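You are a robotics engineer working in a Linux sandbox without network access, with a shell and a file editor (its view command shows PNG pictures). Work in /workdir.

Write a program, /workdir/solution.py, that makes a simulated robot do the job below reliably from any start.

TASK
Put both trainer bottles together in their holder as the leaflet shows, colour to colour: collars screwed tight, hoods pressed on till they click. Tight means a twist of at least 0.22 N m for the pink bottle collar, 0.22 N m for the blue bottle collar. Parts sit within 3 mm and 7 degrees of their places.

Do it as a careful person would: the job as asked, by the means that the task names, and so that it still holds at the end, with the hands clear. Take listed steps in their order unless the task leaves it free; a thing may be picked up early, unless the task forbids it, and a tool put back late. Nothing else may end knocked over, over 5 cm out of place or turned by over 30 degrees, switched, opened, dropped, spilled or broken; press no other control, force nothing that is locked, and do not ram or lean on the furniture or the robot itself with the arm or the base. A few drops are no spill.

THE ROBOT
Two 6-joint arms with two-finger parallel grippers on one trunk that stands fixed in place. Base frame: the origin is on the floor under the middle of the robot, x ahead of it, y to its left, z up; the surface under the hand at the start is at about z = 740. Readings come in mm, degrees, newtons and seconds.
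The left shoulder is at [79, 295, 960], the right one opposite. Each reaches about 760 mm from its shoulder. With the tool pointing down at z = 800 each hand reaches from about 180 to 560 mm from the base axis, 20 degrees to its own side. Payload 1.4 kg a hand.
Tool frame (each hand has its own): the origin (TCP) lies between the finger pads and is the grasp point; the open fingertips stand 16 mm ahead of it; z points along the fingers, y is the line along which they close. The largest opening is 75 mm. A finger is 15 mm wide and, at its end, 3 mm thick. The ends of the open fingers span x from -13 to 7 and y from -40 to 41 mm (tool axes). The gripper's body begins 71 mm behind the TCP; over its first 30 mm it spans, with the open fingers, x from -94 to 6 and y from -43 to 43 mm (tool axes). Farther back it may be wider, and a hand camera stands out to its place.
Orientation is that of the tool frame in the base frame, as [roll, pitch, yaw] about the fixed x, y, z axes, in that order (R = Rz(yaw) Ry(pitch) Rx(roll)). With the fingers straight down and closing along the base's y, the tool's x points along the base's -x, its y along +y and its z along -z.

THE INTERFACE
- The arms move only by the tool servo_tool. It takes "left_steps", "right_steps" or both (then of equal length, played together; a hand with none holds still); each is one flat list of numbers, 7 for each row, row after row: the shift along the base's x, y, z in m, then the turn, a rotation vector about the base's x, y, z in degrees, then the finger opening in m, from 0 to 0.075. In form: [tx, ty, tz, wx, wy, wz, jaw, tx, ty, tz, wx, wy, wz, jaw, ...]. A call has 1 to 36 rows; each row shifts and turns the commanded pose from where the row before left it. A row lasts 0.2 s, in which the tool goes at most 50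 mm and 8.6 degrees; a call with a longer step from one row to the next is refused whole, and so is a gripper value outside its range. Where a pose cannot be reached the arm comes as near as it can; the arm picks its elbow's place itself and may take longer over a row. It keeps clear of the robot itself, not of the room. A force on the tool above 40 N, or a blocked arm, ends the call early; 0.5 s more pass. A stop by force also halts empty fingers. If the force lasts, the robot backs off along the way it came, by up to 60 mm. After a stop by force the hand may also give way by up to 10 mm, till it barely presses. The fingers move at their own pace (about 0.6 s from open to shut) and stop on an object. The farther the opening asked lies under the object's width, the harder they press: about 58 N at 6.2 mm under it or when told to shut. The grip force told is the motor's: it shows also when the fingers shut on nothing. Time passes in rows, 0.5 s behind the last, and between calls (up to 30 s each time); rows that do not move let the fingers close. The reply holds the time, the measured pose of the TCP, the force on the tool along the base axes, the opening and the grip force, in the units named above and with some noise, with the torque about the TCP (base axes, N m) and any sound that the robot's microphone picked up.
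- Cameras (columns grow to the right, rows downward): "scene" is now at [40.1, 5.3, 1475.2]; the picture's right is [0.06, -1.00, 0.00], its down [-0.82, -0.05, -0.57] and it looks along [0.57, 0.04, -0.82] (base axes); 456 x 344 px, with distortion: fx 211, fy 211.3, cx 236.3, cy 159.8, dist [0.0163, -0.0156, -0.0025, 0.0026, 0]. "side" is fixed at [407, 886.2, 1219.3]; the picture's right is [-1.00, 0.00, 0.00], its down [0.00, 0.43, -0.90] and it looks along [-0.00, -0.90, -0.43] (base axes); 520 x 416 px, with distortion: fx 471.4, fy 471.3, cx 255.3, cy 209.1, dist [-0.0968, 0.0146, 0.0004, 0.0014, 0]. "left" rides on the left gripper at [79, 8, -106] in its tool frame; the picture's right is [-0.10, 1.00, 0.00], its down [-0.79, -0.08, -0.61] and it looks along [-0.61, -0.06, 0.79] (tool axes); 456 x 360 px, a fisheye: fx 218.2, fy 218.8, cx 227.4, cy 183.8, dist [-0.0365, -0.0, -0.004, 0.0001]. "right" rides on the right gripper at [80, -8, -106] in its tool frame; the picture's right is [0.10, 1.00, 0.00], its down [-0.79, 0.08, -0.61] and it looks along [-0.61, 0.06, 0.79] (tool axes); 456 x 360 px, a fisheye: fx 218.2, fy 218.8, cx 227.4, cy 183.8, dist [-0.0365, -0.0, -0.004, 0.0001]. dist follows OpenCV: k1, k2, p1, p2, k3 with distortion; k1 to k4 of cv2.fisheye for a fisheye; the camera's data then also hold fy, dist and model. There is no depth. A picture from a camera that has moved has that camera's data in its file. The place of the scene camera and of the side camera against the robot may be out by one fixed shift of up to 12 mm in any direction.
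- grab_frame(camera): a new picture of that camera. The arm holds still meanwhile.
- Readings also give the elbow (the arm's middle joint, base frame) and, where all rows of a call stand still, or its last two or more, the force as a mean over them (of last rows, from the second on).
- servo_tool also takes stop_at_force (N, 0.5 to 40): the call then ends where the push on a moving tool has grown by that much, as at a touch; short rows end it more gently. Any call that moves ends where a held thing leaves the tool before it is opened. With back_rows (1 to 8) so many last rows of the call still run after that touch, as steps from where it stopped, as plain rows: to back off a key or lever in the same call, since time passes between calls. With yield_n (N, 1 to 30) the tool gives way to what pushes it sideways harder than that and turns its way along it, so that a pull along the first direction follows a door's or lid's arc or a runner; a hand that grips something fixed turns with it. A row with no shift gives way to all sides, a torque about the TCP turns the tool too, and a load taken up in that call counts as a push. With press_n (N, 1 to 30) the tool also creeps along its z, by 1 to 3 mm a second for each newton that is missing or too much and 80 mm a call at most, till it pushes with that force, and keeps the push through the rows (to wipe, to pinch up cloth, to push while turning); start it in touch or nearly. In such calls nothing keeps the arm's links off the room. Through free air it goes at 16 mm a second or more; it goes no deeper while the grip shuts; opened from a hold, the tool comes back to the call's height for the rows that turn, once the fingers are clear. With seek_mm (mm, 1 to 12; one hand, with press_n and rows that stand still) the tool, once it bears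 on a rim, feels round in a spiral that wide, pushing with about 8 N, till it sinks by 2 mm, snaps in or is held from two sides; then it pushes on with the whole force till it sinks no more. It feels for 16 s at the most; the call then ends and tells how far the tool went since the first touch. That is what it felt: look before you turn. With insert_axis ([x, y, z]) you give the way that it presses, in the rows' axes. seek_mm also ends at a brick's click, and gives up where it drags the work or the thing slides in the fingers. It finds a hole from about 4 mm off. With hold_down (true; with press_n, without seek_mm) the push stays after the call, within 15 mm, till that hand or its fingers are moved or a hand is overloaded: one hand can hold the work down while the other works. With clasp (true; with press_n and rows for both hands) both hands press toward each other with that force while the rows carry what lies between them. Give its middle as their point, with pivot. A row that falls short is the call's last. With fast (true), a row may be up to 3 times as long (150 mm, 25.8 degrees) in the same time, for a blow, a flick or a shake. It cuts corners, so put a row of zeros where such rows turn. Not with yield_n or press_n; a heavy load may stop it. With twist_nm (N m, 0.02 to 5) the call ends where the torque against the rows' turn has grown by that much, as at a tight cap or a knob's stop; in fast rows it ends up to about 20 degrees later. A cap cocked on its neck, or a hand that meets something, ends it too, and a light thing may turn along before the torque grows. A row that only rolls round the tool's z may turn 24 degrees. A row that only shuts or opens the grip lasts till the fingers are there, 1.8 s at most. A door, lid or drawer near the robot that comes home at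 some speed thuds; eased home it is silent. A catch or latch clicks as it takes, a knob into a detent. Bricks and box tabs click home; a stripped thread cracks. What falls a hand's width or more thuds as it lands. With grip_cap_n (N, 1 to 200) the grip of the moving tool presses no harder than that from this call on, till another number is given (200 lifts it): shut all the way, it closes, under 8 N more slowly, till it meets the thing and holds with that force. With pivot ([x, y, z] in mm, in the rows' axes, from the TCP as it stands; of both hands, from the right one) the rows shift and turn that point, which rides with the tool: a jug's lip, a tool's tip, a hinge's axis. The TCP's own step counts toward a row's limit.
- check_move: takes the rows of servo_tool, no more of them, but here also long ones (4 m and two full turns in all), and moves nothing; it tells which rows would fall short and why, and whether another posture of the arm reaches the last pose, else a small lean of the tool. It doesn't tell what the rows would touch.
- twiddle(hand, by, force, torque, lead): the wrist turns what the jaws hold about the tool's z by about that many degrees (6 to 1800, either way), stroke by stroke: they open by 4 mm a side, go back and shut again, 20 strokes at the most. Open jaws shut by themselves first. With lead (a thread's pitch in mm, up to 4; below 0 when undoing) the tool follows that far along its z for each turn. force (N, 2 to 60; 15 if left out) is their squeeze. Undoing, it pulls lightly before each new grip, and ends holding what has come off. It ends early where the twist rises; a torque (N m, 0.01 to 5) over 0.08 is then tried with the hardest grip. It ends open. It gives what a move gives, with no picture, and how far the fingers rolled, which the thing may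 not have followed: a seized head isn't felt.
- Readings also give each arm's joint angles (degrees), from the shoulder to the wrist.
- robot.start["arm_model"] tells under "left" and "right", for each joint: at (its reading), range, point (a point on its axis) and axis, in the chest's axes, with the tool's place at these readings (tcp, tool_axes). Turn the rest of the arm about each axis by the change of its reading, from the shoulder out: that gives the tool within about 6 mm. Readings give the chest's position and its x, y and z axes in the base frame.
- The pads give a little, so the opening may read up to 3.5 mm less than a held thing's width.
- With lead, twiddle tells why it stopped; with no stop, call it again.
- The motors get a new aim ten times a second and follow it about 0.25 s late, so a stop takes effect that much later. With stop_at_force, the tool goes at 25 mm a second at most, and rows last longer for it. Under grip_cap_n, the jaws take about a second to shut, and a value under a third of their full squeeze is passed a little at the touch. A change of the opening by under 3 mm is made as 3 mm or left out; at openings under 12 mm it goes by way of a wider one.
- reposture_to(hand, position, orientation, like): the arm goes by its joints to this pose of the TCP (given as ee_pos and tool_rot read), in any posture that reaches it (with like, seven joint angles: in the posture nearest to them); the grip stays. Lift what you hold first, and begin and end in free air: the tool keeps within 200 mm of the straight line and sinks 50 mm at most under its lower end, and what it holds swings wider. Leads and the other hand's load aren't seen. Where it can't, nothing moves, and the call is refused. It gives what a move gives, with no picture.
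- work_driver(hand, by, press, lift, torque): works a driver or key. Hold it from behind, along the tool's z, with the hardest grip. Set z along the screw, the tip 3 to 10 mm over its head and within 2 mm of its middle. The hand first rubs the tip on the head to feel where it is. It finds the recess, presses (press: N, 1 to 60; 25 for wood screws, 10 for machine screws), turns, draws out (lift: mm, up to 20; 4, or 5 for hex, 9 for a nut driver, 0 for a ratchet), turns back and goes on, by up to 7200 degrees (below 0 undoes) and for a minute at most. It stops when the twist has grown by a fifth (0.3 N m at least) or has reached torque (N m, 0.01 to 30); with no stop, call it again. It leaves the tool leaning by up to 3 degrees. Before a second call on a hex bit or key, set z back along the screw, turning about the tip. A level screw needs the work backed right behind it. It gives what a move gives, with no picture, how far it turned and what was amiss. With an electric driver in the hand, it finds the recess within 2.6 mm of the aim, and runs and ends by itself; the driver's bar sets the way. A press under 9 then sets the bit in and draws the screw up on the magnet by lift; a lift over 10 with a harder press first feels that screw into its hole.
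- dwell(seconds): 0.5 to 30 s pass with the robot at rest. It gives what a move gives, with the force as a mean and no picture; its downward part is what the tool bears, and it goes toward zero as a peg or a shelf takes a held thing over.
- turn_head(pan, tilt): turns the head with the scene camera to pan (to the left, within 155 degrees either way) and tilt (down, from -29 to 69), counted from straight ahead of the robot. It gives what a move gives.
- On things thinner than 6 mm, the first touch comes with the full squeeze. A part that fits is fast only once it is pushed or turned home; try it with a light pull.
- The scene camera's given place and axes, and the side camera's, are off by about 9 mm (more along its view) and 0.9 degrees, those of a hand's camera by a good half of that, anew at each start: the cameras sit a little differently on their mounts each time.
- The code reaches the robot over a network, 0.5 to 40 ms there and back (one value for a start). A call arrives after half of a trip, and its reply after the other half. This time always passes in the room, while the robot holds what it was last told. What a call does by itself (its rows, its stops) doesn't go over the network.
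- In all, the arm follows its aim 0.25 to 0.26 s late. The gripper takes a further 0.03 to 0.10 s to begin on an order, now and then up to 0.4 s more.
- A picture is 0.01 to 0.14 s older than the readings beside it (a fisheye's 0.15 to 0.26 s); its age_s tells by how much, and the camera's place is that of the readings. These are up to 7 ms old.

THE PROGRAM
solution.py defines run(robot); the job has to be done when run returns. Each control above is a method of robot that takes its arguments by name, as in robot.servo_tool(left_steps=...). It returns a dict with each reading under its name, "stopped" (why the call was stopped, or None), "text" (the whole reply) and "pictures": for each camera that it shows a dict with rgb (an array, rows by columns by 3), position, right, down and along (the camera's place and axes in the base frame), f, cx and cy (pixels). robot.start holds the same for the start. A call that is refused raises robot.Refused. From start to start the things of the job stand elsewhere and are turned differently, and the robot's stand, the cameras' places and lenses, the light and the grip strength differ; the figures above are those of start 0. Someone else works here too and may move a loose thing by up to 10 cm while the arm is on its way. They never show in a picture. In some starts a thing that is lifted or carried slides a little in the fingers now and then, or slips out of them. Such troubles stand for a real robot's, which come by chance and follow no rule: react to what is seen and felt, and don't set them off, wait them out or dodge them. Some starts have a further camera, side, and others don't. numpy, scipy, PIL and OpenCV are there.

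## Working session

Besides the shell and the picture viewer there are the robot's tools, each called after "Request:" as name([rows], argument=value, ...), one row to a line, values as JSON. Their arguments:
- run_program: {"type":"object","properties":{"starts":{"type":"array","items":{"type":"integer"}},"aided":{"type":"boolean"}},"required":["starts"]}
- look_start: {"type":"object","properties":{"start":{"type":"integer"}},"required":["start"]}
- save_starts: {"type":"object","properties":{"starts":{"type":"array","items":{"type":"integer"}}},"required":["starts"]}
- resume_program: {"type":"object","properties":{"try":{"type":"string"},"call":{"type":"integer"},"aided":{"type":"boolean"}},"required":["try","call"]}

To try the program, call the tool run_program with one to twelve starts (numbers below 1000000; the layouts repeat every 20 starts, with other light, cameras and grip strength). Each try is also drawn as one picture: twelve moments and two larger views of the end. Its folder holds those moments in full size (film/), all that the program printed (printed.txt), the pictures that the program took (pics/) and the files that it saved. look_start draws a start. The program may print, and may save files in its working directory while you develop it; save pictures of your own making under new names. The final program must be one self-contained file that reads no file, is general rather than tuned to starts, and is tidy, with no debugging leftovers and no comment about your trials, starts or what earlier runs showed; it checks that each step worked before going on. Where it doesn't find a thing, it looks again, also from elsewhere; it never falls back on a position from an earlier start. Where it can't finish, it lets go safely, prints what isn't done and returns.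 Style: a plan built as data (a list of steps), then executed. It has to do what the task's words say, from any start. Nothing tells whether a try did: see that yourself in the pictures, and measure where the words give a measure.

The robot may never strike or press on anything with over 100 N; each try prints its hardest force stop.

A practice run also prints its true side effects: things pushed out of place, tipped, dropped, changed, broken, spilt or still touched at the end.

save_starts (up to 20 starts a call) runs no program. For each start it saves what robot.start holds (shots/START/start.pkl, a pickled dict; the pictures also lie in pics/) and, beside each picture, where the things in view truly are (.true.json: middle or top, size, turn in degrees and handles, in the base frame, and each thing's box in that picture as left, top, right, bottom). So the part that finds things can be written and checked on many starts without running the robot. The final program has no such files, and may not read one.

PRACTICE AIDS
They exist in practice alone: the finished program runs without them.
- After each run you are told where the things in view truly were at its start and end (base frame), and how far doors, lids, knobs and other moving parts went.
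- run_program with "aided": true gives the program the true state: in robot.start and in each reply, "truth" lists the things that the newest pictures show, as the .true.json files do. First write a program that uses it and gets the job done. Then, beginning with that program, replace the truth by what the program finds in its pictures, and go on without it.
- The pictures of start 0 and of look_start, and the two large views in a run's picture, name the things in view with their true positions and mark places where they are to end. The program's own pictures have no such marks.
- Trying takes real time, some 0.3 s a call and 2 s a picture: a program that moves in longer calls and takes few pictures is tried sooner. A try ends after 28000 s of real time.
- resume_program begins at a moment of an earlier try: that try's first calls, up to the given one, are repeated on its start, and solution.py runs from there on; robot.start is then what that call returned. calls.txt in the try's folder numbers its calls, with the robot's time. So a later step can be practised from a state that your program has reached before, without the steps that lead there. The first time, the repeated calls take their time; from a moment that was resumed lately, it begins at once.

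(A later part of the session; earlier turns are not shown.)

```bash
cd /workdir && cat src/d_world.py
```

```text
# ---------------------------------------------------------------- what is where

KINDS = ("well", "bottle", "ring", "straw", "teat", "collar", "hood")
COLOURS = ("pink", "blue")
TRAY, PLATE, NECK = 4., 8., 112.
POSTS = dict(ring=(25., 60.), straw=(7., 46.))
POSTS_ON_TRAY, TRAY_HALF, TRAY_RIM = np.array([[45., 55., 0.], [88., -25., 0.]]), np.array([118., 108.]), 12.
REST_HEIGHT = dict(well=0., bottle=TRAY / 2, ring=TRAY + 59.5, straw=TRAY, teat=TRAY, collar=TRAY, hood=TRAY)
WORKSPACE = np.array([[180., -580.], [760., 580.]])
SIGHT = 480.
SURE, SEEN = .6, .45


def spread(tilt, yaw, across, height):
    """Standard deviations of a part's place, from degrees and mm."""
    return np.r_[np.radians([tilt, tilt, yaw]), across, across, height]


class World:
    """A Kalman filter over the arms' errors and the parts' places, fed with the outlines in the pictures."""

    def __init__(self, start):
        self.arms = {hand: Arm(hand, start) for hand in SIDE}
        self.parts = {(colour, kind): Part(kind, colour) for colour in COLOURS for kind in KINDS}
        self.slot, size = {}, 0
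        for thing in [*self.arms.values(), *self.parts.values()]:
            width = Arm.SIZE if isinstance(thing, Arm) else 6
            self.slot[thing], size = slice(size, size + width), size + width
        self.cov = np.diag(np.r_[Arm.SPREAD, Arm.SPREAD, np.ones(6 * len(self.parts))] ** 2)
        self.last_seen = {arm: arm.q for arm in self.arms.values()}
        self.stands, self.trays, self.back = {}, {}, WORKSPACE[1, 0]

    def known(self):
        return [part for part in self.parts.values() if part.place is not None]

    def stack(self, colour):
        """The parts that have been fitted in a well, from the bottom up."""
        return [self.parts[colour, kind] for kind in KINDS if self.parts[colour, kind].fitted]

    def note_fixtures(self):
        """Rings and straws stand on posts, which tell where their trays are; the leaflet leans behind them all."""
        for colour in COLOURS:
            loose = [p for p in self.known() if p.colour == colour and not p.arm and not p.fitted and p.pose.lean < 15]
            posted = [p for p in loose if p.kind in POSTS and abs(p.pose.p[2] - TABLE - REST_HEIGHT[p.kind]) < 8]
            self.stands.update({p: (*p.pose.p[:2], POSTS[p.kind][0], TABLE + TRAY + POSTS[p.kind][1]) for p in posted})
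            small = [p.pose.p for p in loose if p.kind in ("teat", "collar", "hood")]
            if len(posted) == 2 and small:
                ring, straw = (np.r_[p.pose.p[:2], TABLE + TRAY] for p in posted)
                trays = []
                for a, b in (POSTS_ON_TRAY, POSTS_ON_TRAY * [-1, 1, 1]):
                    R = rz(azimuth(straw - ring) - azimuth(b - a))
                    trays.append(Pose(R, ring - R @ a))
                self.trays[colour] = min(trays, key=lambda tray: norm(tray.p - np.mean(small, 0)))
        if self.stands:
            self.back = max(stand[0] for stand in self.stands.values()) + 70

    def sort_by_colour(self, kind):
        """Of two parts that look alike, each goes with the bottle whose other parts are nearer."""
        pair = [self.parts[colour, kind] for colour in COLOURS]
        others = [[p.pose.p for p in self.known() if p.paint == colour and p.kind != "well"] for colour in COLOURS]
        if all(part.place is not None for part in pair) and all(others):
            if (pair[0].pose.p - pair[1].pose.p) @ (np.mean(others[0], 0) - np.mean(others[1], 0)) < 0:
                for colour, part in zip(COLOURS, pair[::-1]):
                    part.colour, self.parts[colour, kind] = colour, part

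    def seat(self, part):
        """The pose of a part when it is home."""
        R = rz(azimuth(self.parts["blue", "well"].pose.p - self.parts["pink", "well"].pose.p))
        if part.kind == "bottle":
            return Pose(R, self.parts[part.colour, "well"].pose.p + UP * PLATE)
        mouth = self.parts[part.colour, "bottle"].pose.apply(UP * NECK)
        return Pose(R, mouth + UP * (HANDLING[part.kind].seat - NECK))

    def calibrate(self, shots):
        size = 2 * Arm.SIZE
        self.cov[:size, :size] = 2 * calibrate(list(self.arms.values()), shots)

    def put(self, part, place, deviations, arm=None):
        """Gives a part a new place, forgetting what was known of the old one."""
        own = self.slot[part]
        part.place, part.arm = place, arm
        self.cov[own, :] = self.cov[:, own] = 0
        self.cov[own, own] = np.diag(deviations ** 2)

    def loosen(self, parts, deviations):
        """Allows for the parts having moved together by about so much."""
        for a, b in itertools.product(parts, repeat=2):
            self.cov[self.slot[a], self.slot[b]] += np.diag(deviations ** 2)

    def unsettle(self):
        """Allows for the holder having slid on the table, and the bottles in their wells."""
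        stacks = [[p for p in self.stack(colour) if not p.arm] for colour in COLOURS]
        self.loosen([self.parts[colour, "well"] for colour in COLOURS] + stacks[0] + stacks[1], spread(0, 0, .8, 0))
        for stack in stacks:
            self.loosen(stack, spread(0, 0, .6, .1))

    def forget_rest(self, arm, q):
        """The rest of an arm's error fades as its posture changes."""
        keep = .97 * np.exp(-np.degrees(norm(q - self.last_seen[arm])) / 25)
        own = slice(self.slot[arm].start + Arm.REST.start, self.slot[arm].stop)
        self.last_seen[arm] = q
        arm.x[Arm.REST] *= keep
        self.cov[own, :] *= keep
        self.cov[:, own] *= keep
        self.cov[own, own] += (1 - keep ** 2) * np.diag(Arm.SPREAD[Arm.REST] ** 2)

    def view(self, shot):
        grippers = [(Gripper(shot.jaw), shot.arm.tool(shot.q), None)]
        if shot.q is shot.arm.q:
            other = self.arms[OTHER[shot.arm.hand]]
            grippers.append((Gripper(other.jaw), other.tool(), None))
        return View(shot, shot.arm.camera(shot.q), grippers)

    def blockers(self, view, part, pose):
        disc = [(DISC, Pose(np.eye(3), np.r_[pose.p[:2], TABLE + REST_HEIGHT["ring"]]), None)]
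        return (view.blockers + [(p.shape, p.pose, p.paint) for p in self.known() if p is not part]
                + disc * (part.kind == "ring" and not part.arm and not part.fitted))

    def relative(self, part, pose, shot, camera_twists):
        """How the part turns and shifts against the camera with each number of the state."""
        J, A = np.zeros((6, len(self.cov))), about(pose.p)
        J[:, self.slot[shot.arm]] -= A @ camera_twists
        J[:, self.slot[part]] = np.eye(6)
        if part.arm:
            J[:, self.slot[part.arm]] += A @ part.arm.twists()[0]
            J[:, self.slot[part]] = np.kron(np.eye(2), part.arm.tool().R)
        return J

    def advance(self, step):
        for arm in self.arms.values():
            arm.x += step[self.slot[arm]]
        for part in self.known():
            part.place = part.place.nudged(step[self.slot[part]])

    def observe(self, shot, parts=None):
        """Corrects arms and parts by a picture; tells for each part in view what share of its outline is there."""
        for arm in self.arms.values():
            self.forget_rest(arm, shot.q if arm is shot.arm else arm.q)
        view, twists, outlines, reaches, support = self.view(shot), shot.arm.twists(shot.q)[1], {}, {}, {}
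        for part in self.known() if parts is None else parts:
            pose = part.pose
            distance = norm(pose.p - view.camera.p)
            if distance < SIGHT:
                J = self.relative(part, pose, shot, twists)[3:]
                doubt = np.sqrt(np.trace(J @ self.cov @ J.T)) * view.lens.f[0] / distance
                reaches[part] = np.clip(2 * doubt, 3, 12), np.clip(1.8 * view.lens.f[0] / distance, 2, 4)
        prior, moved = np.linalg.inv(self.cov), np.zeros(len(self.cov))
        H = prior
        for turn, share in enumerate((1, .7, .45, .3, .2, 0, 0)):
            view.camera, H, g = shot.arm.camera(shot.q), prior.copy(), -prior @ moved
            for part, (first_reach, last_reach) in reaches.items():
                pose = part.pose
                if turn == 0 or turn == 3 and first_reach > 4:
                    outlines[part] = view.visible(part, pose, self.blockers(view, part, pose))
                if enough(outlines[part]):
                    reach = round(max(last_reach, first_reach * share))
                    support[part], local, pull = view.measure(part, pose, outlines[part], reach)
                    J = self.relative(part, pose, shot, twists)
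                    H += J.T @ local @ J
                    g += J.T @ pull
            step = np.linalg.solve(H, g)
            self.advance(step)
            moved += step
        self.cov = np.linalg.inv(H)
        self.cov = (self.cov + self.cov.T) / 2
        return support

    def fit(self, views, part, pose, deviations):
        """Fits a guess to the nearest views that show it; returns the share of its outline that is there, and the pose."""
        outlines = {}
        for view in sorted(views, key=lambda v: norm(v.camera.p - pose.p)):
            if len(outlines) < 5 and norm(view.camera.p - pose.p) < SIGHT:
                outline = view.visible(part, pose, self.blockers(view, part, pose))
                if enough(outline):
                    outlines[view] = outline
        prior, moved, shares = np.diag(deviations ** -2.), np.zeros(6), [0.]
        for reach in (9, 7, 5, 3, 2, 2) if outlines else ():
            shares, Hs, gs = zip(*(view.measure(part, pose, outline, reach) for view, outline in outlines.items()))
            step = np.linalg.solve(prior + sum(Hs), sum(gs) - prior @ moved)
            pose, moved = pose.nudged(step), moved + step
        counts = [(outline[2] != WHITE).sum() for outline in outlines.values()] or [0]
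        return np.dot(shares, counts) / (sum(counts) + 12), pose

    def refit(self, shots, part, guesses, deviations):
        """Gives a part the pose that fits best of those near the guesses; tells whether one did."""
        views = [self.view(shot) for shot in shots]
        share, pose = max((self.fit(views, part, guess, deviations) for guess in guesses), key=lambda fit: fit[0])
        if share > SEEN:
            self.put(part, part.arm.tool().inverse() @ pose if part.arm else pose, deviations / 3, part.arm)
        return share > SEEN

    def guesses(self, view, middle, radius, parts, poses_of):
        """The parts' best places for a patch of their paint, the likeliest first."""
        found = []
        for part in {p.kind: p for p in parts[::-1]}.values():
            matches = [(0., None)]
            for pose in poses_of(part):
                mark = pose.apply(part.shape.mark)
                spot = view.on_level(middle, mark[2])
                distance = norm(spot - view.camera.p)
                inside = (spot[:2] > WORKSPACE[0]).all() and (spot[:2] < WORKSPACE[1]).all()
                if inside and distance < SIGHT and 10 < radius * distance / view.lens.f[0] < 110:
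                    matches.append(view.match(part, pose.moved(spot - mark), radius))
            score, pose = max(matches, key=lambda m: m[0])
            if score > .3:
                found.append((score, part, view.match(part, pose, 4)[1]))
        return sorted(found, key=lambda f: -f[0])[:3]

    def find(self, shots, parts, poses_of, doubt):
        """Looks for parts in the shots and gives those that it finds their places; doubt is the cameras' error in mm."""
        views, options = [self.view(shot) for shot in shots], []
        for part in parts:
            part.place = part.arm = None

        def accept(least):
            for share, like, pose, rest in sorted(options, key=lambda option: -option[0]):
                wanted = [p for p in parts if p.place is None and (p.kind, p.paint) == (like.kind, like.paint)]
                middle = pose.apply(like.shape.mark)
                if wanted and share > least and all(norm(p.pose.apply(p.shape.mark) - middle) > 25 for p in self.known()):
                    self.put(wanted[0], Pose(pose.R, np.r_[pose.p[:2], rest]), spread(1, 8, 8, 2 if like.kind == "bottle" else .7))

        for view, paint in itertools.product(views, HUE):
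            for middle, radius in view.patches(paint, self.known()):
                missing = [p for p in parts if p.place is None and p.paint == paint]
                for _, part, pose in self.guesses(view, middle, radius, missing, poses_of):
                    share, fitted = self.fit(views, part, pose, spread(1.5, 15, 15, doubt))
                    options.append((share - (fitted.p - pose.p)[2] ** 2 / (8 * doubt) ** 2, part, fitted, pose.p[2]))
                accept(.72)
        accept(SEEN)

    def missing(self, shots, parts):
        """Those of the parts that the shots should show and don't."""
        seen = [self.observe(shot) for shot in shots]
        return [p for p in parts if p.place is None or max((s[p] for s in seen if p in s), default=1) < SURE]

    def recheck(self, shots):
        """Finds the parts that are no longer where they were; what stands in the holder goes with it."""
        loose = [p for p in self.parts.values() if not p.arm and not p.fitted]
        for part in loose:
            self.loosen([part], spread(1, 4, 4, .5))
        gone = self.missing(shots, loose)
        self.find(shots, gone, standing, 4)
        if any(self.parts[colour, "well"].place is None for colour in COLOURS):
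            return
        for colour in COLOURS:
            for part in self.stack(colour) if self.parts[colour, "well"] in gone else ():
                seat = self.seat(part).p
                self.put(part, Pose(part.pose.R, np.r_[seat[:2], part.pose.p[2]]), spread(1, 10, 2, 1))
        gone = self.missing(shots, [p for colour in COLOURS for p in self.stack(colour)[-1:] if p.kind != "ring"])
        for part in gone:
            part.fitted = False
        self.find(shots, gone, standing, 4)
        self.note_fixtures()


def standing(part):
    """The poses of a part as it is laid out."""
    yaws = np.arange(0, 180, 22.5) if part.kind == "ring" else [0]
    return [Pose(rz(np.radians(yaw)), UP * (TABLE + REST_HEIGHT[part.kind])) for yaw in yaws]
```

```bash
cd /workdir && cat src/e_planner.py
```

```text
# ---------------------------------------------------------------- keeping clear

PLATFORM_EDGE, PLATFORM_TOP, MAST = 172., 865., (-30., 50.)
CLEAR, LINK_MARGIN, NEAREST_WRIST = 14., 10., 70.
JOINT_SWEEP = np.array([1, 1, 1, .6, .5, .3])
TILTS = (0, 10, 20, 30, 38, 46, 54, 62, 70)
SIDE_GRIPS = ((-50, 18), (-56, 14), (-62, 8), (-68, 2))
SIDE_APPROACH, SHORT_STROKE = 50., 20
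PINCH = np.array([1.5, 0., 10.5])
REST_POSTURE = np.array([25., 0., 100., 60., 0., 0.])


@dataclass(frozen=True)
class Handling:
    """How a kind of part is taken and put on; heights in mm."""
    grasp: float      # of the pinch over the part's foot
    width: float      # of the part between the fingers
    force: float      # of the grip, N
    lift: float       # till it is free of what it stood on
    seat: float       # of its foot over the bottle's, when it is home
    clear: float      # over the seat, where it is free to move sideways
    mouth: float      # over the seat, where it has to be in line
    drop: float       # over the seat, where it is let go
    rest: float       # over the seat, the most at which it counts as on
    rim: float        # over the seat, of what it has to meet


HANDLING = dict(
    bottle=Handling(grasp=74, width=53, force=20, lift=55, seat=0, clear=20, mouth=20, drop=2, rest=8, rim=20),
    ring=Handling(grasp=3, width=52, force=15, lift=65, seat=90, clear=22, mouth=22, drop=5, rest=12, rim=22),
    straw=Handling(grasp=97, width=14.5, force=12, lift=65, seat=26.6, clear=86, mouth=2, drop=1, rest=4, rim=86),
    teat=Handling(grasp=33, width=11, force=7, lift=45, seat=114.2, clear=10, mouth=6, drop=1, rest=4, rim=8),
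    collar=Handling(grasp=13, width=51.5, force=20, lift=45, seat=96.2, clear=58, mouth=21, drop=0, rest=11, rim=20),
    hood=Handling(grasp=14, width=51.5, force=15, lift=45, seat=115.2, clear=39, mouth=7, drop=0, rest=4.5, rim=8),
)


class Stuck(Exception):
    """A step did not work out."""


def gripper_balls(jaw):
    """Balls (x, y, z, radius) that cover a gripper and its camera, in the tool frame."""
    balls = [(x, y, -78, 19) for x in (-76, -44, -12) for y in (-26, 0, 26)]
    balls += [(-44, 0, -105, 33), (-44, 0, -138, 35), (82, 0, -112, 18), (50, 0, -110, 8), (15, 0, -110, 8)]
    for z, side in itertools.product((14, 7, -2, -12, -24, -36, -49, -62), (1, -1)):
        half, back = np.interp(z, *FINGER_THICKNESS) / 2, np.interp(z, *FINGER_BACK) - 12 * (z < -55)
        for x in np.linspace(FINGER_FRONT - half, back + min(half, 5), int((FINGER_FRONT - back) / 14) + 2):
            balls.append((x, side * (jaw / 2 + half), z, half))
    return np.array(balls)


def part_balls(part):
    """Small balls round a part, in its own frame."""
    shape, angle = part.shape, np.linspace(0, 2 * np.pi, 10, endpoint=False)
    balls = [np.c_[r * np.cos(angle), r * np.sin(angle), z + 0 * angle, 2 + 0 * angle]
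             for r, z in shape.corners[cv2.convexHull(shape.corners.astype(np.float32), returnPoints=False)[:, 0]]]
    if shape.handle is not None:
        balls += [[(flip * r, 0, z, 6)] for r, z in shape.handle for flip in (1, -1)]
    return np.concatenate(balls)


def placed(pose, balls):
    return np.c_[pose.apply(balls[:, :3]), balls[:, 3]]


def load_balls(world, arm):
    return [placed(part.place, part_balls(part)) for part in world.known() if part.arm is arm]


def link_balls(arm, q):
    _, points, axes = forward(arm.hand, q + arm.bend(q))
    kink = points[2] + rz(q[0]) @ ry(q[1] + q[2]) @ [FOREARM[0], 0, 40]
    line = np.linspace(0, 1, 5)[:, None]
    centres = np.r_[points[1] + line * (points[2] - points[1]), kink + line * (points[3] - kink),
                    [points[4], points[4] - 60 * axes[4]]]
    return np.c_[centres + arm.x[Arm.FOOT], np.r_[[48] * 5, [42] * 5, 40, 42]]


def arm_balls(arm, q, body):
    """Balls round a whole arm, as the other arm has to respect them."""
    return np.r_[placed(arm.tool(q), body), link_balls(arm, q) + [0, 0, 0, LINK_MARGIN]]


def gap(a, b):
    return (cdist(a[:, :3], b[:, :3]) - a[:, 3:] - b[:, 3]).min()


def columns(part):
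    """Upright cylinders (x, y, radius, top) that cover a part."""
    pose, shape = part.pose, part.shape
    if pose.lean > 15:
        balls = placed(pose, part_balls(part))
        return [(x, y, 12, z + r) for x, y, z, r in balls]
    found = [(*pose.p[:2], shape.radius, pose.p[2] + dict(straw=88, teat=20).get(part.kind, shape.top)),
             (*pose.p[:2], 8, pose.p[2] + shape.top)]
    if shape.handle is not None:
        found += [(*pose.apply(np.array([flip * r, 0, 0]))[:2], 6, pose.p[2] + z)
                  for r, z in ((32, 7), (41, 6), (50, -4)) for flip in (1, -1)]
    return found


class Space:
    """Measures the room round an arm; without are parts that it may touch, others are the other arm's postures."""

    def __init__(self, world, hand, jaw, without=(), others=None, loaded=True):
        self.arm, other = world.arms[hand], world.arms[OTHER[hand]]
        self.body = gripper_balls(jaw)
        self.load = load_balls(world, self.arm) if loaded else []
        standing_parts = [p for p in world.known() if not p.arm and p not in without]
        self.columns = np.array([c for p in standing_parts for c in columns(p)] + [(0, 0, 0, 0)]
                                + [stand for part, stand in world.stands.items() if part not in without])
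        self.trays, self.back = list(world.trays.values()), world.back
        other_body = np.concatenate([gripper_balls(other.jaw)] + load_balls(world, other))
        postures = [other.q] if others is None else others
        self.other = np.concatenate([arm_balls(other, q, other_body) for q in postures] + [np.zeros((1, 4))])

    def to_things(self, balls):
        aside = norm(balls[:, None, :2] - self.columns[:, :2]) - self.columns[:, 2]
        above = balls[:, 2:3] - self.columns[:, 3]
        gaps = np.hypot(np.maximum(aside, 0), np.maximum(above, 0)) + np.minimum(np.maximum(aside, above), 0)
        return (gaps.min(1) - balls[:, 3]).min()

    def to_rims(self, balls):
        on_trays = np.array([tray.local(balls[:, :3]) for tray in self.trays]).reshape(-1, len(balls), 3)
        aside, above = abs((abs(on_trays[..., :2]) - TRAY_HALF).max(2)) - 2, on_trays[..., 2] - TRAY_RIM
        return (np.hypot(np.maximum(aside, 0), np.maximum(above, 0)) - balls[:, 3]).min(initial=np.inf)

    def clearance(self, q):
        """The least distance of the hand and its load from anything, less a margin for what is known roughly."""
        tool = self.arm.tool(q)
        hand, links = placed(tool, self.body), link_balls(self.arm, q)
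        x, y, z, r = np.r_[hand, links[-2:]].T
        gaps = [min((z - r - TABLE - TRAY - np.clip(r, 0, TRAY_RIM)).min(), self.to_rims(hand)) + CLEAR / 2,
                (np.maximum(x - PLATFORM_EDGE, z - PLATFORM_TOP) - r).min() - 8,
                (np.maximum(.82 * (self.back - x) + .57 * (z - TABLE), z - 1020) - r).min() + CLEAR,
                (np.hypot(x - MAST[0], y) - r).min() - MAST[1],
                (links[-2, :3] - shoulder(self.arm.hand)) @ rz(q[0])[:, 0] - NEAREST_WRIST]
        hand = np.concatenate([hand] + [placed(tool, balls) for balls in self.load])
        return min(*gaps, self.to_things(hand), gap(np.r_[hand, links + [0, 0, 0, LINK_MARGIN]], self.other) - 10)

    def comfort(self, poses):
        """Over 0 where the arm can take all the poses, up to 1 where it has plenty of room in each."""
        postures = [self.arm.joints_for(pose) for pose in poses]
        room = min(joint_room(q) for q in postures)
        if room < 2:
            return -1.
        return min((room - 2) / 14, (min(self.clearance(q) for q in postures) - 3) / CLEAR, 1)

    def route(self, goal):
        """Postures on a free way to the goal: grows a tree of free stretches from each end till the two meet."""
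        start, rng = self.arm.q, np.random.default_rng(0)
        ends = [(q, self.clearance(q) - 2) for q in (start, goal)]

        def length(way):
            return sum(np.degrees(norm((b - a) * JOINT_SWEEP)) for a, b in zip(way, way[1:]))

        def clear(q):
            return self.clearance(q) >= min(CLEAR, *(room + .5 * length([q, end]) for end, room in ends))

        def free(a, b):
            steps = np.linspace(0, 1, int(length([a, b]) / 2) + 3)[1:-1]
            return all(clear(a + t * (b - a)) for t in rng.permutation(steps))

        def detours(q):
            tool, outward = self.arm.tool(q), rz(q[0])[:, 0]
            for up, back in ((35, 0), (70, 0), (70, 60), (120, 40)):
                yield self.arm.joints_for(tool.moved(up * UP - back * outward))
            yield np.r_[q[0], rest_posture(self.arm.hand)[1:]]
            while True:
                yield q + np.radians(rng.normal([0, -8, 0, -5, 0, 0], [14, 14, 18, 20, 18, 25]) * rng.uniform(.3, 1.6))

        def tidy(way):
            for i, j in itertools.combinations(range(len(way)), 2):
                if j > i + 1 and free(way[i], way[j]):
                    return tidy(way[:i + 1] + way[j:])
            return way

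        if free(start, goal):
            return [start, goal]
        trees = [[start]], [[goal]]
        for vias in itertools.islice(zip(detours(start), detours(goal)), 250):
            for via in vias:
                if joint_room(via) > 2 and clear(via):
                    joined = [next((branch for branch in sorted(tree, key=lambda b: length(b + [via]))[:4]
                                    if free(branch[-1], via)), None) for tree in trees]
                    if all(joined):
                        return tidy(joined[0] + [via] + joined[1][::-1])
                    for tree, branch in zip(trees, joined):
                        tree += [branch + [via]] if branch else []
        raise Stuck(f"no free way for the {self.arm.hand} arm")


def rest_posture(hand):
    return np.radians(REST_POSTURE * [SIDE[hand], 1, 1, 1, 1, 1])


def bearing(hand, point):
    """Degrees from straight ahead to the point, as seen from the arm's shoulder."""
    return np.degrees(azimuth(point - shoulder(hand)))


def heading(tool):
    """Degrees from straight ahead to the side of a tool that is away from its camera."""
    return np.degrees(np.arctan2(-tool.R[0, 1], tool.R[1, 1]))


def upright(point, degrees=0.):
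    return Pose(rz(np.radians(degrees)), point)


def levelled(pose):
    return Pose(rz(pose.yaw), pose.p) if pose.lean < 15 else pose


def opening(part):
    return HANDLING[part.kind].width + 17


def grip_on(kind, yaw, tilt):
    """The tool's pose in the frame of a part that it grips."""
    R = pointing(yaw, tilt)
    return Pose(R, UP * HANDLING[kind].grasp - R @ PINCH)


def push_on(kind, tilt):
    """The tool's pose in the frame of a part whose top its shut fingers touch."""
    R = pointing(0, tilt)
    return Pose(R, UP * SHAPES[kind].top - R @ [FINGER_FRONT, 0, FINGER_TIP])


def ease(space, tool, rises):
    """How well a pose of the tool, and those above it, suit the arm."""
    turn = abs(wrap(heading(tool) - bearing(space.arm.hand, tool.p), 360))
    comfort = space.comfort([tool.moved(UP * rise) for rise in rises]) if turn < 125 else -1
    return np.sqrt(comfort) - (turn / 200) ** 2 if comfort > .07 else -np.inf


@dataclass
class Way:
    """How a hand works at a seat: its pose in the part's frame, the part's turn, and how much farther that can go."""
    merit: float
    hand: str
    grip: Pose
    spin: float
    stroke: int

    def tool(self, foot, turned=0.):
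        return upright(foot, self.spin - turned) @ self.grip


def plan_put(world, hand, part, grip):
    """The best way to have a part at its seat with a given grip; a collar needs room for a stroke."""
    how, seat = HANDLING[part.kind], world.seat(part)
    below = [p for p in world.stack(part.colour) if p.kind != "ring" or part.kind == "collar"]
    space = Space(world, hand, opening(part), without=[part, *below], others=[], loaded=False)
    spins = bearing(hand, seat.p) - heading(grip) + np.arange(120, -121, -10.)
    if part.kind == "ring":
        spins = np.degrees(seat.yaw) + np.array([0, 180])
    merits = [ease(space, upright(seat.p, spin) @ grip, (0, 25, how.clear + 20)) for spin in spins]
    ways = []
    for k, (merit, spin) in enumerate(zip(merits, spins)):
        stroke = 10 * len(list(itertools.takewhile(np.isfinite, merits[k + 1:k + 16]))) * (part.kind == "collar")
        if part.kind == "collar":
            merit = merit / 2 + stroke / 110 if stroke >= 30 else -np.inf
        ways.append(Way(merit, hand, grip, spin, stroke))
    return max(ways, key=lambda way: way.merit)


def plan_work(world, part, grips):
    """The best way for either hand to work on a part at its seat; of equal ones, that with the earlier grip."""
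    ways = [(plan_put(world, hand, part, grip), k) for k, grip in enumerate(grips) for hand in SIDE]
    way, _ = max(ways, key=lambda option: option[0].merit - .04 * option[1])
    if way.merit == -np.inf:
        raise Stuck(f"no way to get at the {part}")
    return way


def lift_of(world, part):
    """How far a part has to rise to be free."""
    how = HANDLING[part.kind]
    return 10 + (max(how.lift, how.clear + 10) if norm((part.pose.p - world.seat(part).p)[:2]) < 20 else how.lift)


def plan_take(world, part):
    """The hand and the grip that suit both the part's place and its seat best."""
    start, options = levelled(part.pose), []
    below = [p for p in world.known() if p.fitted and norm((p.pose.p - start.p)[:2]) < 20]
    rises = (0, 25, lift_of(world, part))
    for hand in sorted(SIDE, key=lambda hand: -SIDE[hand] * start.p[1]):
        space = Space(world, hand, opening(part), without=[part, *below], others=[])
        for tilt in TILTS:
            liking = -(abs(tilt - (0 if part.kind == "collar" else 15)) / 60) ** 1.5
            if part.kind == "ring":
                choices = [([side + skewed], (skewed / 100) ** 2) for side in (90, -90) for skewed in range(-50, 51, 10)]
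            else:
                choices = [(range(-180, 180, 10), 0)]
            for yaws, cost in choices:
                merit, yaw = max((ease(space, start @ grip_on(part.kind, yaw, tilt), rises), yaw) for yaw in yaws)
                if merit > -np.inf:
                    grip = grip_on(part.kind, yaw, tilt)
                    options.append((merit + liking - cost + plan_put(world, hand, part, grip).merit, hand, grip))
        merit, hand, grip = max(options, key=lambda option: option[0], default=(-np.inf, None, None))
        if merit > 1.2 + .8 * (part.kind == "collar"):
            break
    if merit == -np.inf:
        raise Stuck(f"no way to carry the {part}")
    return hand, grip


def plan_tightening(world, collar):
    """The ways for one hand to hold the bottle, with a handle between its fingers, and the other to turn the collar."""
    feet, options = (world.parts[collar.colour, "bottle"].pose.p, world.seat(collar).p), []
    body = gripper_balls(62)

    def reachable(space, foot, grip, way_in):
        found = {}
        for spin in range(175, -180, -5):
            tool = upright(foot, spin) @ grip
            comfort = space.comfort([tool, tool.moved(way_in(tool))])
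            if comfort > 0:
                found[spin] = comfort, arm_balls(space.arm, space.arm.joints_for(tool), body)
        return found

    for hands in OTHER.items():
        holding, turning = (Space(world, hand, opening(collar), world.stack(collar.colour), []) for hand in hands)
        grips = [grip_on("collar", 0, tilt) for tilt in (0, 15, 30, 40, 48, 55, 62)]
        strokes = [(grip, reachable(turning, feet[1], grip, lambda tool: 40 * UP)) for grip in grips]
        for tilt, lower in SIDE_GRIPS:
            hold = grip_on("bottle", 0, tilt).moved(-lower * UP)
            holds = reachable(holding, feet[0], hold, lambda tool: -SIDE_APPROACH * tool.R[:, 2])
            for (spin, (comfort, held)), (grip, turned) in itertools.product(holds.items(), strokes):
                merits = {k: min(comfort, other, (gap(held, balls) - 6) / 20) for k, (other, balls) in turned.items()}
                for first in merits:
                    merit = min(merits.get(first - k, 0) for k in range(0, SHORT_STROKE + 1, 5))
                    if merit > 0:
                        options.append((Way(merit, hands[0], hold, spin, 0), Way(merit, hands[1], grip, first, SHORT_STROKE)))
    if not options:
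        raise Stuck(f"no room for both hands at the {collar}")
    return max(options, key=lambda ways: ways[0].merit)


def plan_view(world, hand, point, across, others, without):
    """A posture from which the hand's camera sees a point from near and low, at right angles to a heading if given."""
    arm, space, options = world.arms[hand], Space(world, hand, OPEN, without=(), others=others), []
    sight, back_to_tool = Space(world, hand, OPEN, without=without, others=[]), arm.mount().p
    for heading, dip, distance, aside in itertools.product(range(-180, 180, 12), (20, 30, 42, 55), (220, 250, 280, 320, 370), (0, -25, 25)):
        square = 1 if across is None else abs(np.sin(np.radians(heading - across)))
        options.append((square * np.cos(np.radians(dip)) * (210 / distance) ** .7 - abs(aside) / 400, heading, dip, distance, aside))
    for _, heading, dip, distance, aside in sorted(options, reverse=True):
        ray, R = rz(np.radians(heading)) @ ry(np.radians(dip))[:, 0], pointing(heading + aside, 56 - dip)
        q = arm.joints_for(Pose(R, point - distance * ray - R @ back_to_tool))
        if joint_room(q) > 5 and space.clearance(q) > CLEAR:
            line = np.c_[point - np.linspace(45, distance, 12)[:, None] * ray, np.full(12, 12.)]
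            if sight.to_things(line) > 0:
                return q
    return None
```

```bash
cd /workdir && cat src/f_rig.py
```

```text
# ---------------------------------------------------------------- moving and looking

SURVEY = [(330, 330, 960, 0, 5), (300, 430, 955, -35, 25), (440, 400, 950, -75, 5),
          (420, 230, 955, -45, 35), (400, 135, 950, -10, 15), (330, 190, 960, 45, 20)]
SEARCH_SHIFTS = [(10., 0., 10.), (70., 20., 15.), (-30., 50., 10.)]
ROW_SHIFT, ROW_TURN, CALL_ROWS = 45., np.radians(8.), 36
MOST_LAG = np.repeat([np.radians(2), 3.5], 3)


def between(a, b, count):
    """So many poses in even steps from a to b, without a."""
    gap = a.gap(b)
    return [a.nudged(gap * (k + 1) / count) for k in range(count)]


class Rig:
    """The robot with what it knows: sends rows to the arms and feeds their pictures to the world."""

    def __init__(self, robot):
        self.robot, self.world = robot, World(robot.start)
        self.arms = self.world.arms
        self.aim = {hand: read_pose(robot.start, hand) for hand in SIDE}
        self.jaw = dict.fromkeys(SIDE, OPEN)
        self.reading, self.way_out, self.taken_from, self.heard = {}, {}, {}, ""
        self.shifts = itertools.cycle(np.array(SEARCH_SHIFTS))
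        self.note(robot.start)

    def note(self, reply):
        self.reading = {**self.reading, **reply}
        self.heard += str(reply.get("heard") or "")
        for hand, arm in self.arms.items():
            arm.q, arm.jaw = read_joints(self.reading, hand), self.reading[hand + "_gripper_width"]
            exact = inverse(hand, read_pose(self.reading, hand))
            if exact is not None and abs(exact - arm.q).max() < .003:
                arm.q = exact

    def send(self, paths, rest=1, **options):
        """Plays each hand's poses (as the motors read them), then rests some rows; tells why it stopped, if it did."""
        rows = {}
        for hand, path in paths.items():
            poses = [self.aim[hand]]
            for pose in path:
                gap = poses[-1].gap(pose)
                poses += between(poses[-1], pose, int(max(norm(gap[3:]) / ROW_SHIFT, norm(gap[:3]) / ROW_TURN)) + 1)
            rows[hand], self.aim[hand] = [a.gap(b) for a, b in zip(poses, poses[1:])], poses[-1]
        count = max(len(steps) for steps in rows.values()) + rest
        for first in range(0, count, CALL_ROWS):
            call = {}
            for hand, steps in rows.items():
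                padded = (steps + [np.zeros(6)] * count)[first:min(count, first + CALL_ROWS)]
                call[hand + "_steps"] = [float(v) for step in padded
                                         for v in (*step[3:] / 1000, *np.degrees(step[:3]), self.jaw[hand] / 1000)]
            reply = self.robot.servo_tool(**call, **options)
            self.note(reply)
            if reply["stopped"]:
                self.aim.update({hand: read_pose(reply, hand) for hand in paths})
                return reply["stopped"]
        return None

    def sweep(self, hand, way):
        """Poses for the rows along a way of postures, gentle at both ends."""
        fine = np.concatenate([np.linspace(a, b, 16, endpoint=False) for a, b in zip(way, way[1:])] + [way[-1:]])
        poses = [forward(hand, q)[0] for q in fine]
        gaps = np.array([a.gap(b) for a, b in zip(poses, poses[1:])])
        effort = np.max([norm(gaps[:, 3:]) / 40, norm(gaps[:, :3]) / np.radians(7.3),
                         abs(np.diff(fine, axis=0)).max(1) / np.radians(7)], 0)
        along = np.r_[0, np.cumsum(effort + 1e-9)]
        shares = np.r_[.45, np.ones(int(along[-1])), .6, .25].cumsum()
        marks = shares / shares[-1] * along[-1]
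        return [forward(hand, np.array([np.interp(m, along, joint) for joint in fine.T]))[0] for m in marks]

    def postures(self, hand, pose):
        q = self.arms[hand].joints_for(pose)
        if joint_room(q) < -4:
            raise Stuck(f"out of the {hand} arm's reach")
        return q

    def withdraw(self, hand):
        """Takes a hand that is close to its work back the way it came."""
        if hand in self.way_out:
            self.glide(hand, self.way_out.pop(hand), pace=15)

    def travel(self, hand, goal):
        """Takes the arm to a posture by a free way, if need be after clearing the other arm away."""
        self.withdraw(hand)
        jaw, other = max(self.arms[hand].jaw, self.jaw[hand]), OTHER[hand]
        try:
            space = Space(self.world, hand, jaw)
            if space.clearance(goal) < min(5, Space(self.world, hand, jaw, others=[]).clearance(goal)):
                raise Stuck("the other arm is in the way")
            way = space.route(goal)
        except Stuck:
            self.withdraw(other)
            self.follow(other, Space(self.world, other, OPEN).route(rest_posture(other)))
            way = Space(self.world, hand, jaw).route(goal)
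        if norm(goal - way[0]) > .02:
            self.follow(hand, way)

    def follow(self, hand, way):
        stopped = self.send({hand: self.sweep(hand, way)})
        if stopped or norm(read_pose(self.reading, hand).p - forward(hand, way[-1])[0].p) > 20:
            raise Stuck(f"the {hand} arm did not get through: {stopped}")

    def glide(self, hand, goal, pace=20., **options):
        """Moves the tool straight to a true pose, pace mm a row. On a short way the arm's present lag will last."""
        here, target = read_pose(self.reading, hand), forward(hand, self.postures(hand, goal))[0]
        lag = np.clip(here.gap(self.aim[hand]), -MOST_LAG, MOST_LAG)
        target = target.nudged(lag * .85 * np.exp(-norm(target.p - here.p) / 30))
        count = int(norm(target.p - self.aim[hand].p) / pace) + 1
        return self.send({hand: between(self.aim[hand], target, count)}, **options)

    def trace(self, hand, path, **options):
        """Moves the tool through true poses, one a row."""
        return self.send({hand: [forward(hand, self.postures(hand, pose))[0] for pose in path]}, **options)

    def fingers(self, hand, jaw, force=None):
        self.jaw[hand] = jaw
        if self.send({hand: []}, rest=3, **({"grip_cap_n": force} if force else {})):
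            self.send({hand: []}, rest=3)

    def shoot(self, hand):
        arm = self.arms[hand]
        return Shot(arm, self.robot.grab_frame(camera=hand)["pictures"][hand]["rgb"], arm.q, arm.jaw)

    def look(self, hand):
        return self.world.observe(self.shoot(hand))

    def tour(self, shift):
        """Pictures of the table from several sides, each hand over its own half."""
        shots = []
        for x, y, z, yaw, tilt in SURVEY:
            goals = {}
            for hand, side in SIDE.items():
                place = (np.array([x, y, z + 100 * bool(load_balls(self.world, self.arms[hand]))]) + shift) * [1, side, 1]
                goal = inverse(hand, Pose(pointing(side * yaw, tilt), place))
                goals[hand] = goal if joint_room(goal) > 0 else self.arms[hand].q
            for hand in goals if self.world.known() and not shots else ():
                self.travel(hand, goals[hand])
            self.send({hand: self.sweep(hand, [self.arms[hand].q, goal]) for hand, goal in goals.items()})
            shots += [self.shoot(hand) for hand in SIDE]
        return shots

    def survey(self):
        """Looks the table over, calibrates the arms and finds the parts."""
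        world, shots = self.world, self.tour(np.zeros(3))
        world.calibrate(shots)
        world.find(shots, list(world.parts.values()), standing, 8)
        for shot in shots:
            world.observe(shot)
        for kind in ("straw", "teat"):
            world.sort_by_colour(kind)
        world.note_fixtures()

    def search(self):
        """Looks the table over again, each time from other places."""
        self.world.recheck(self.tour(next(self.shifts)))
```

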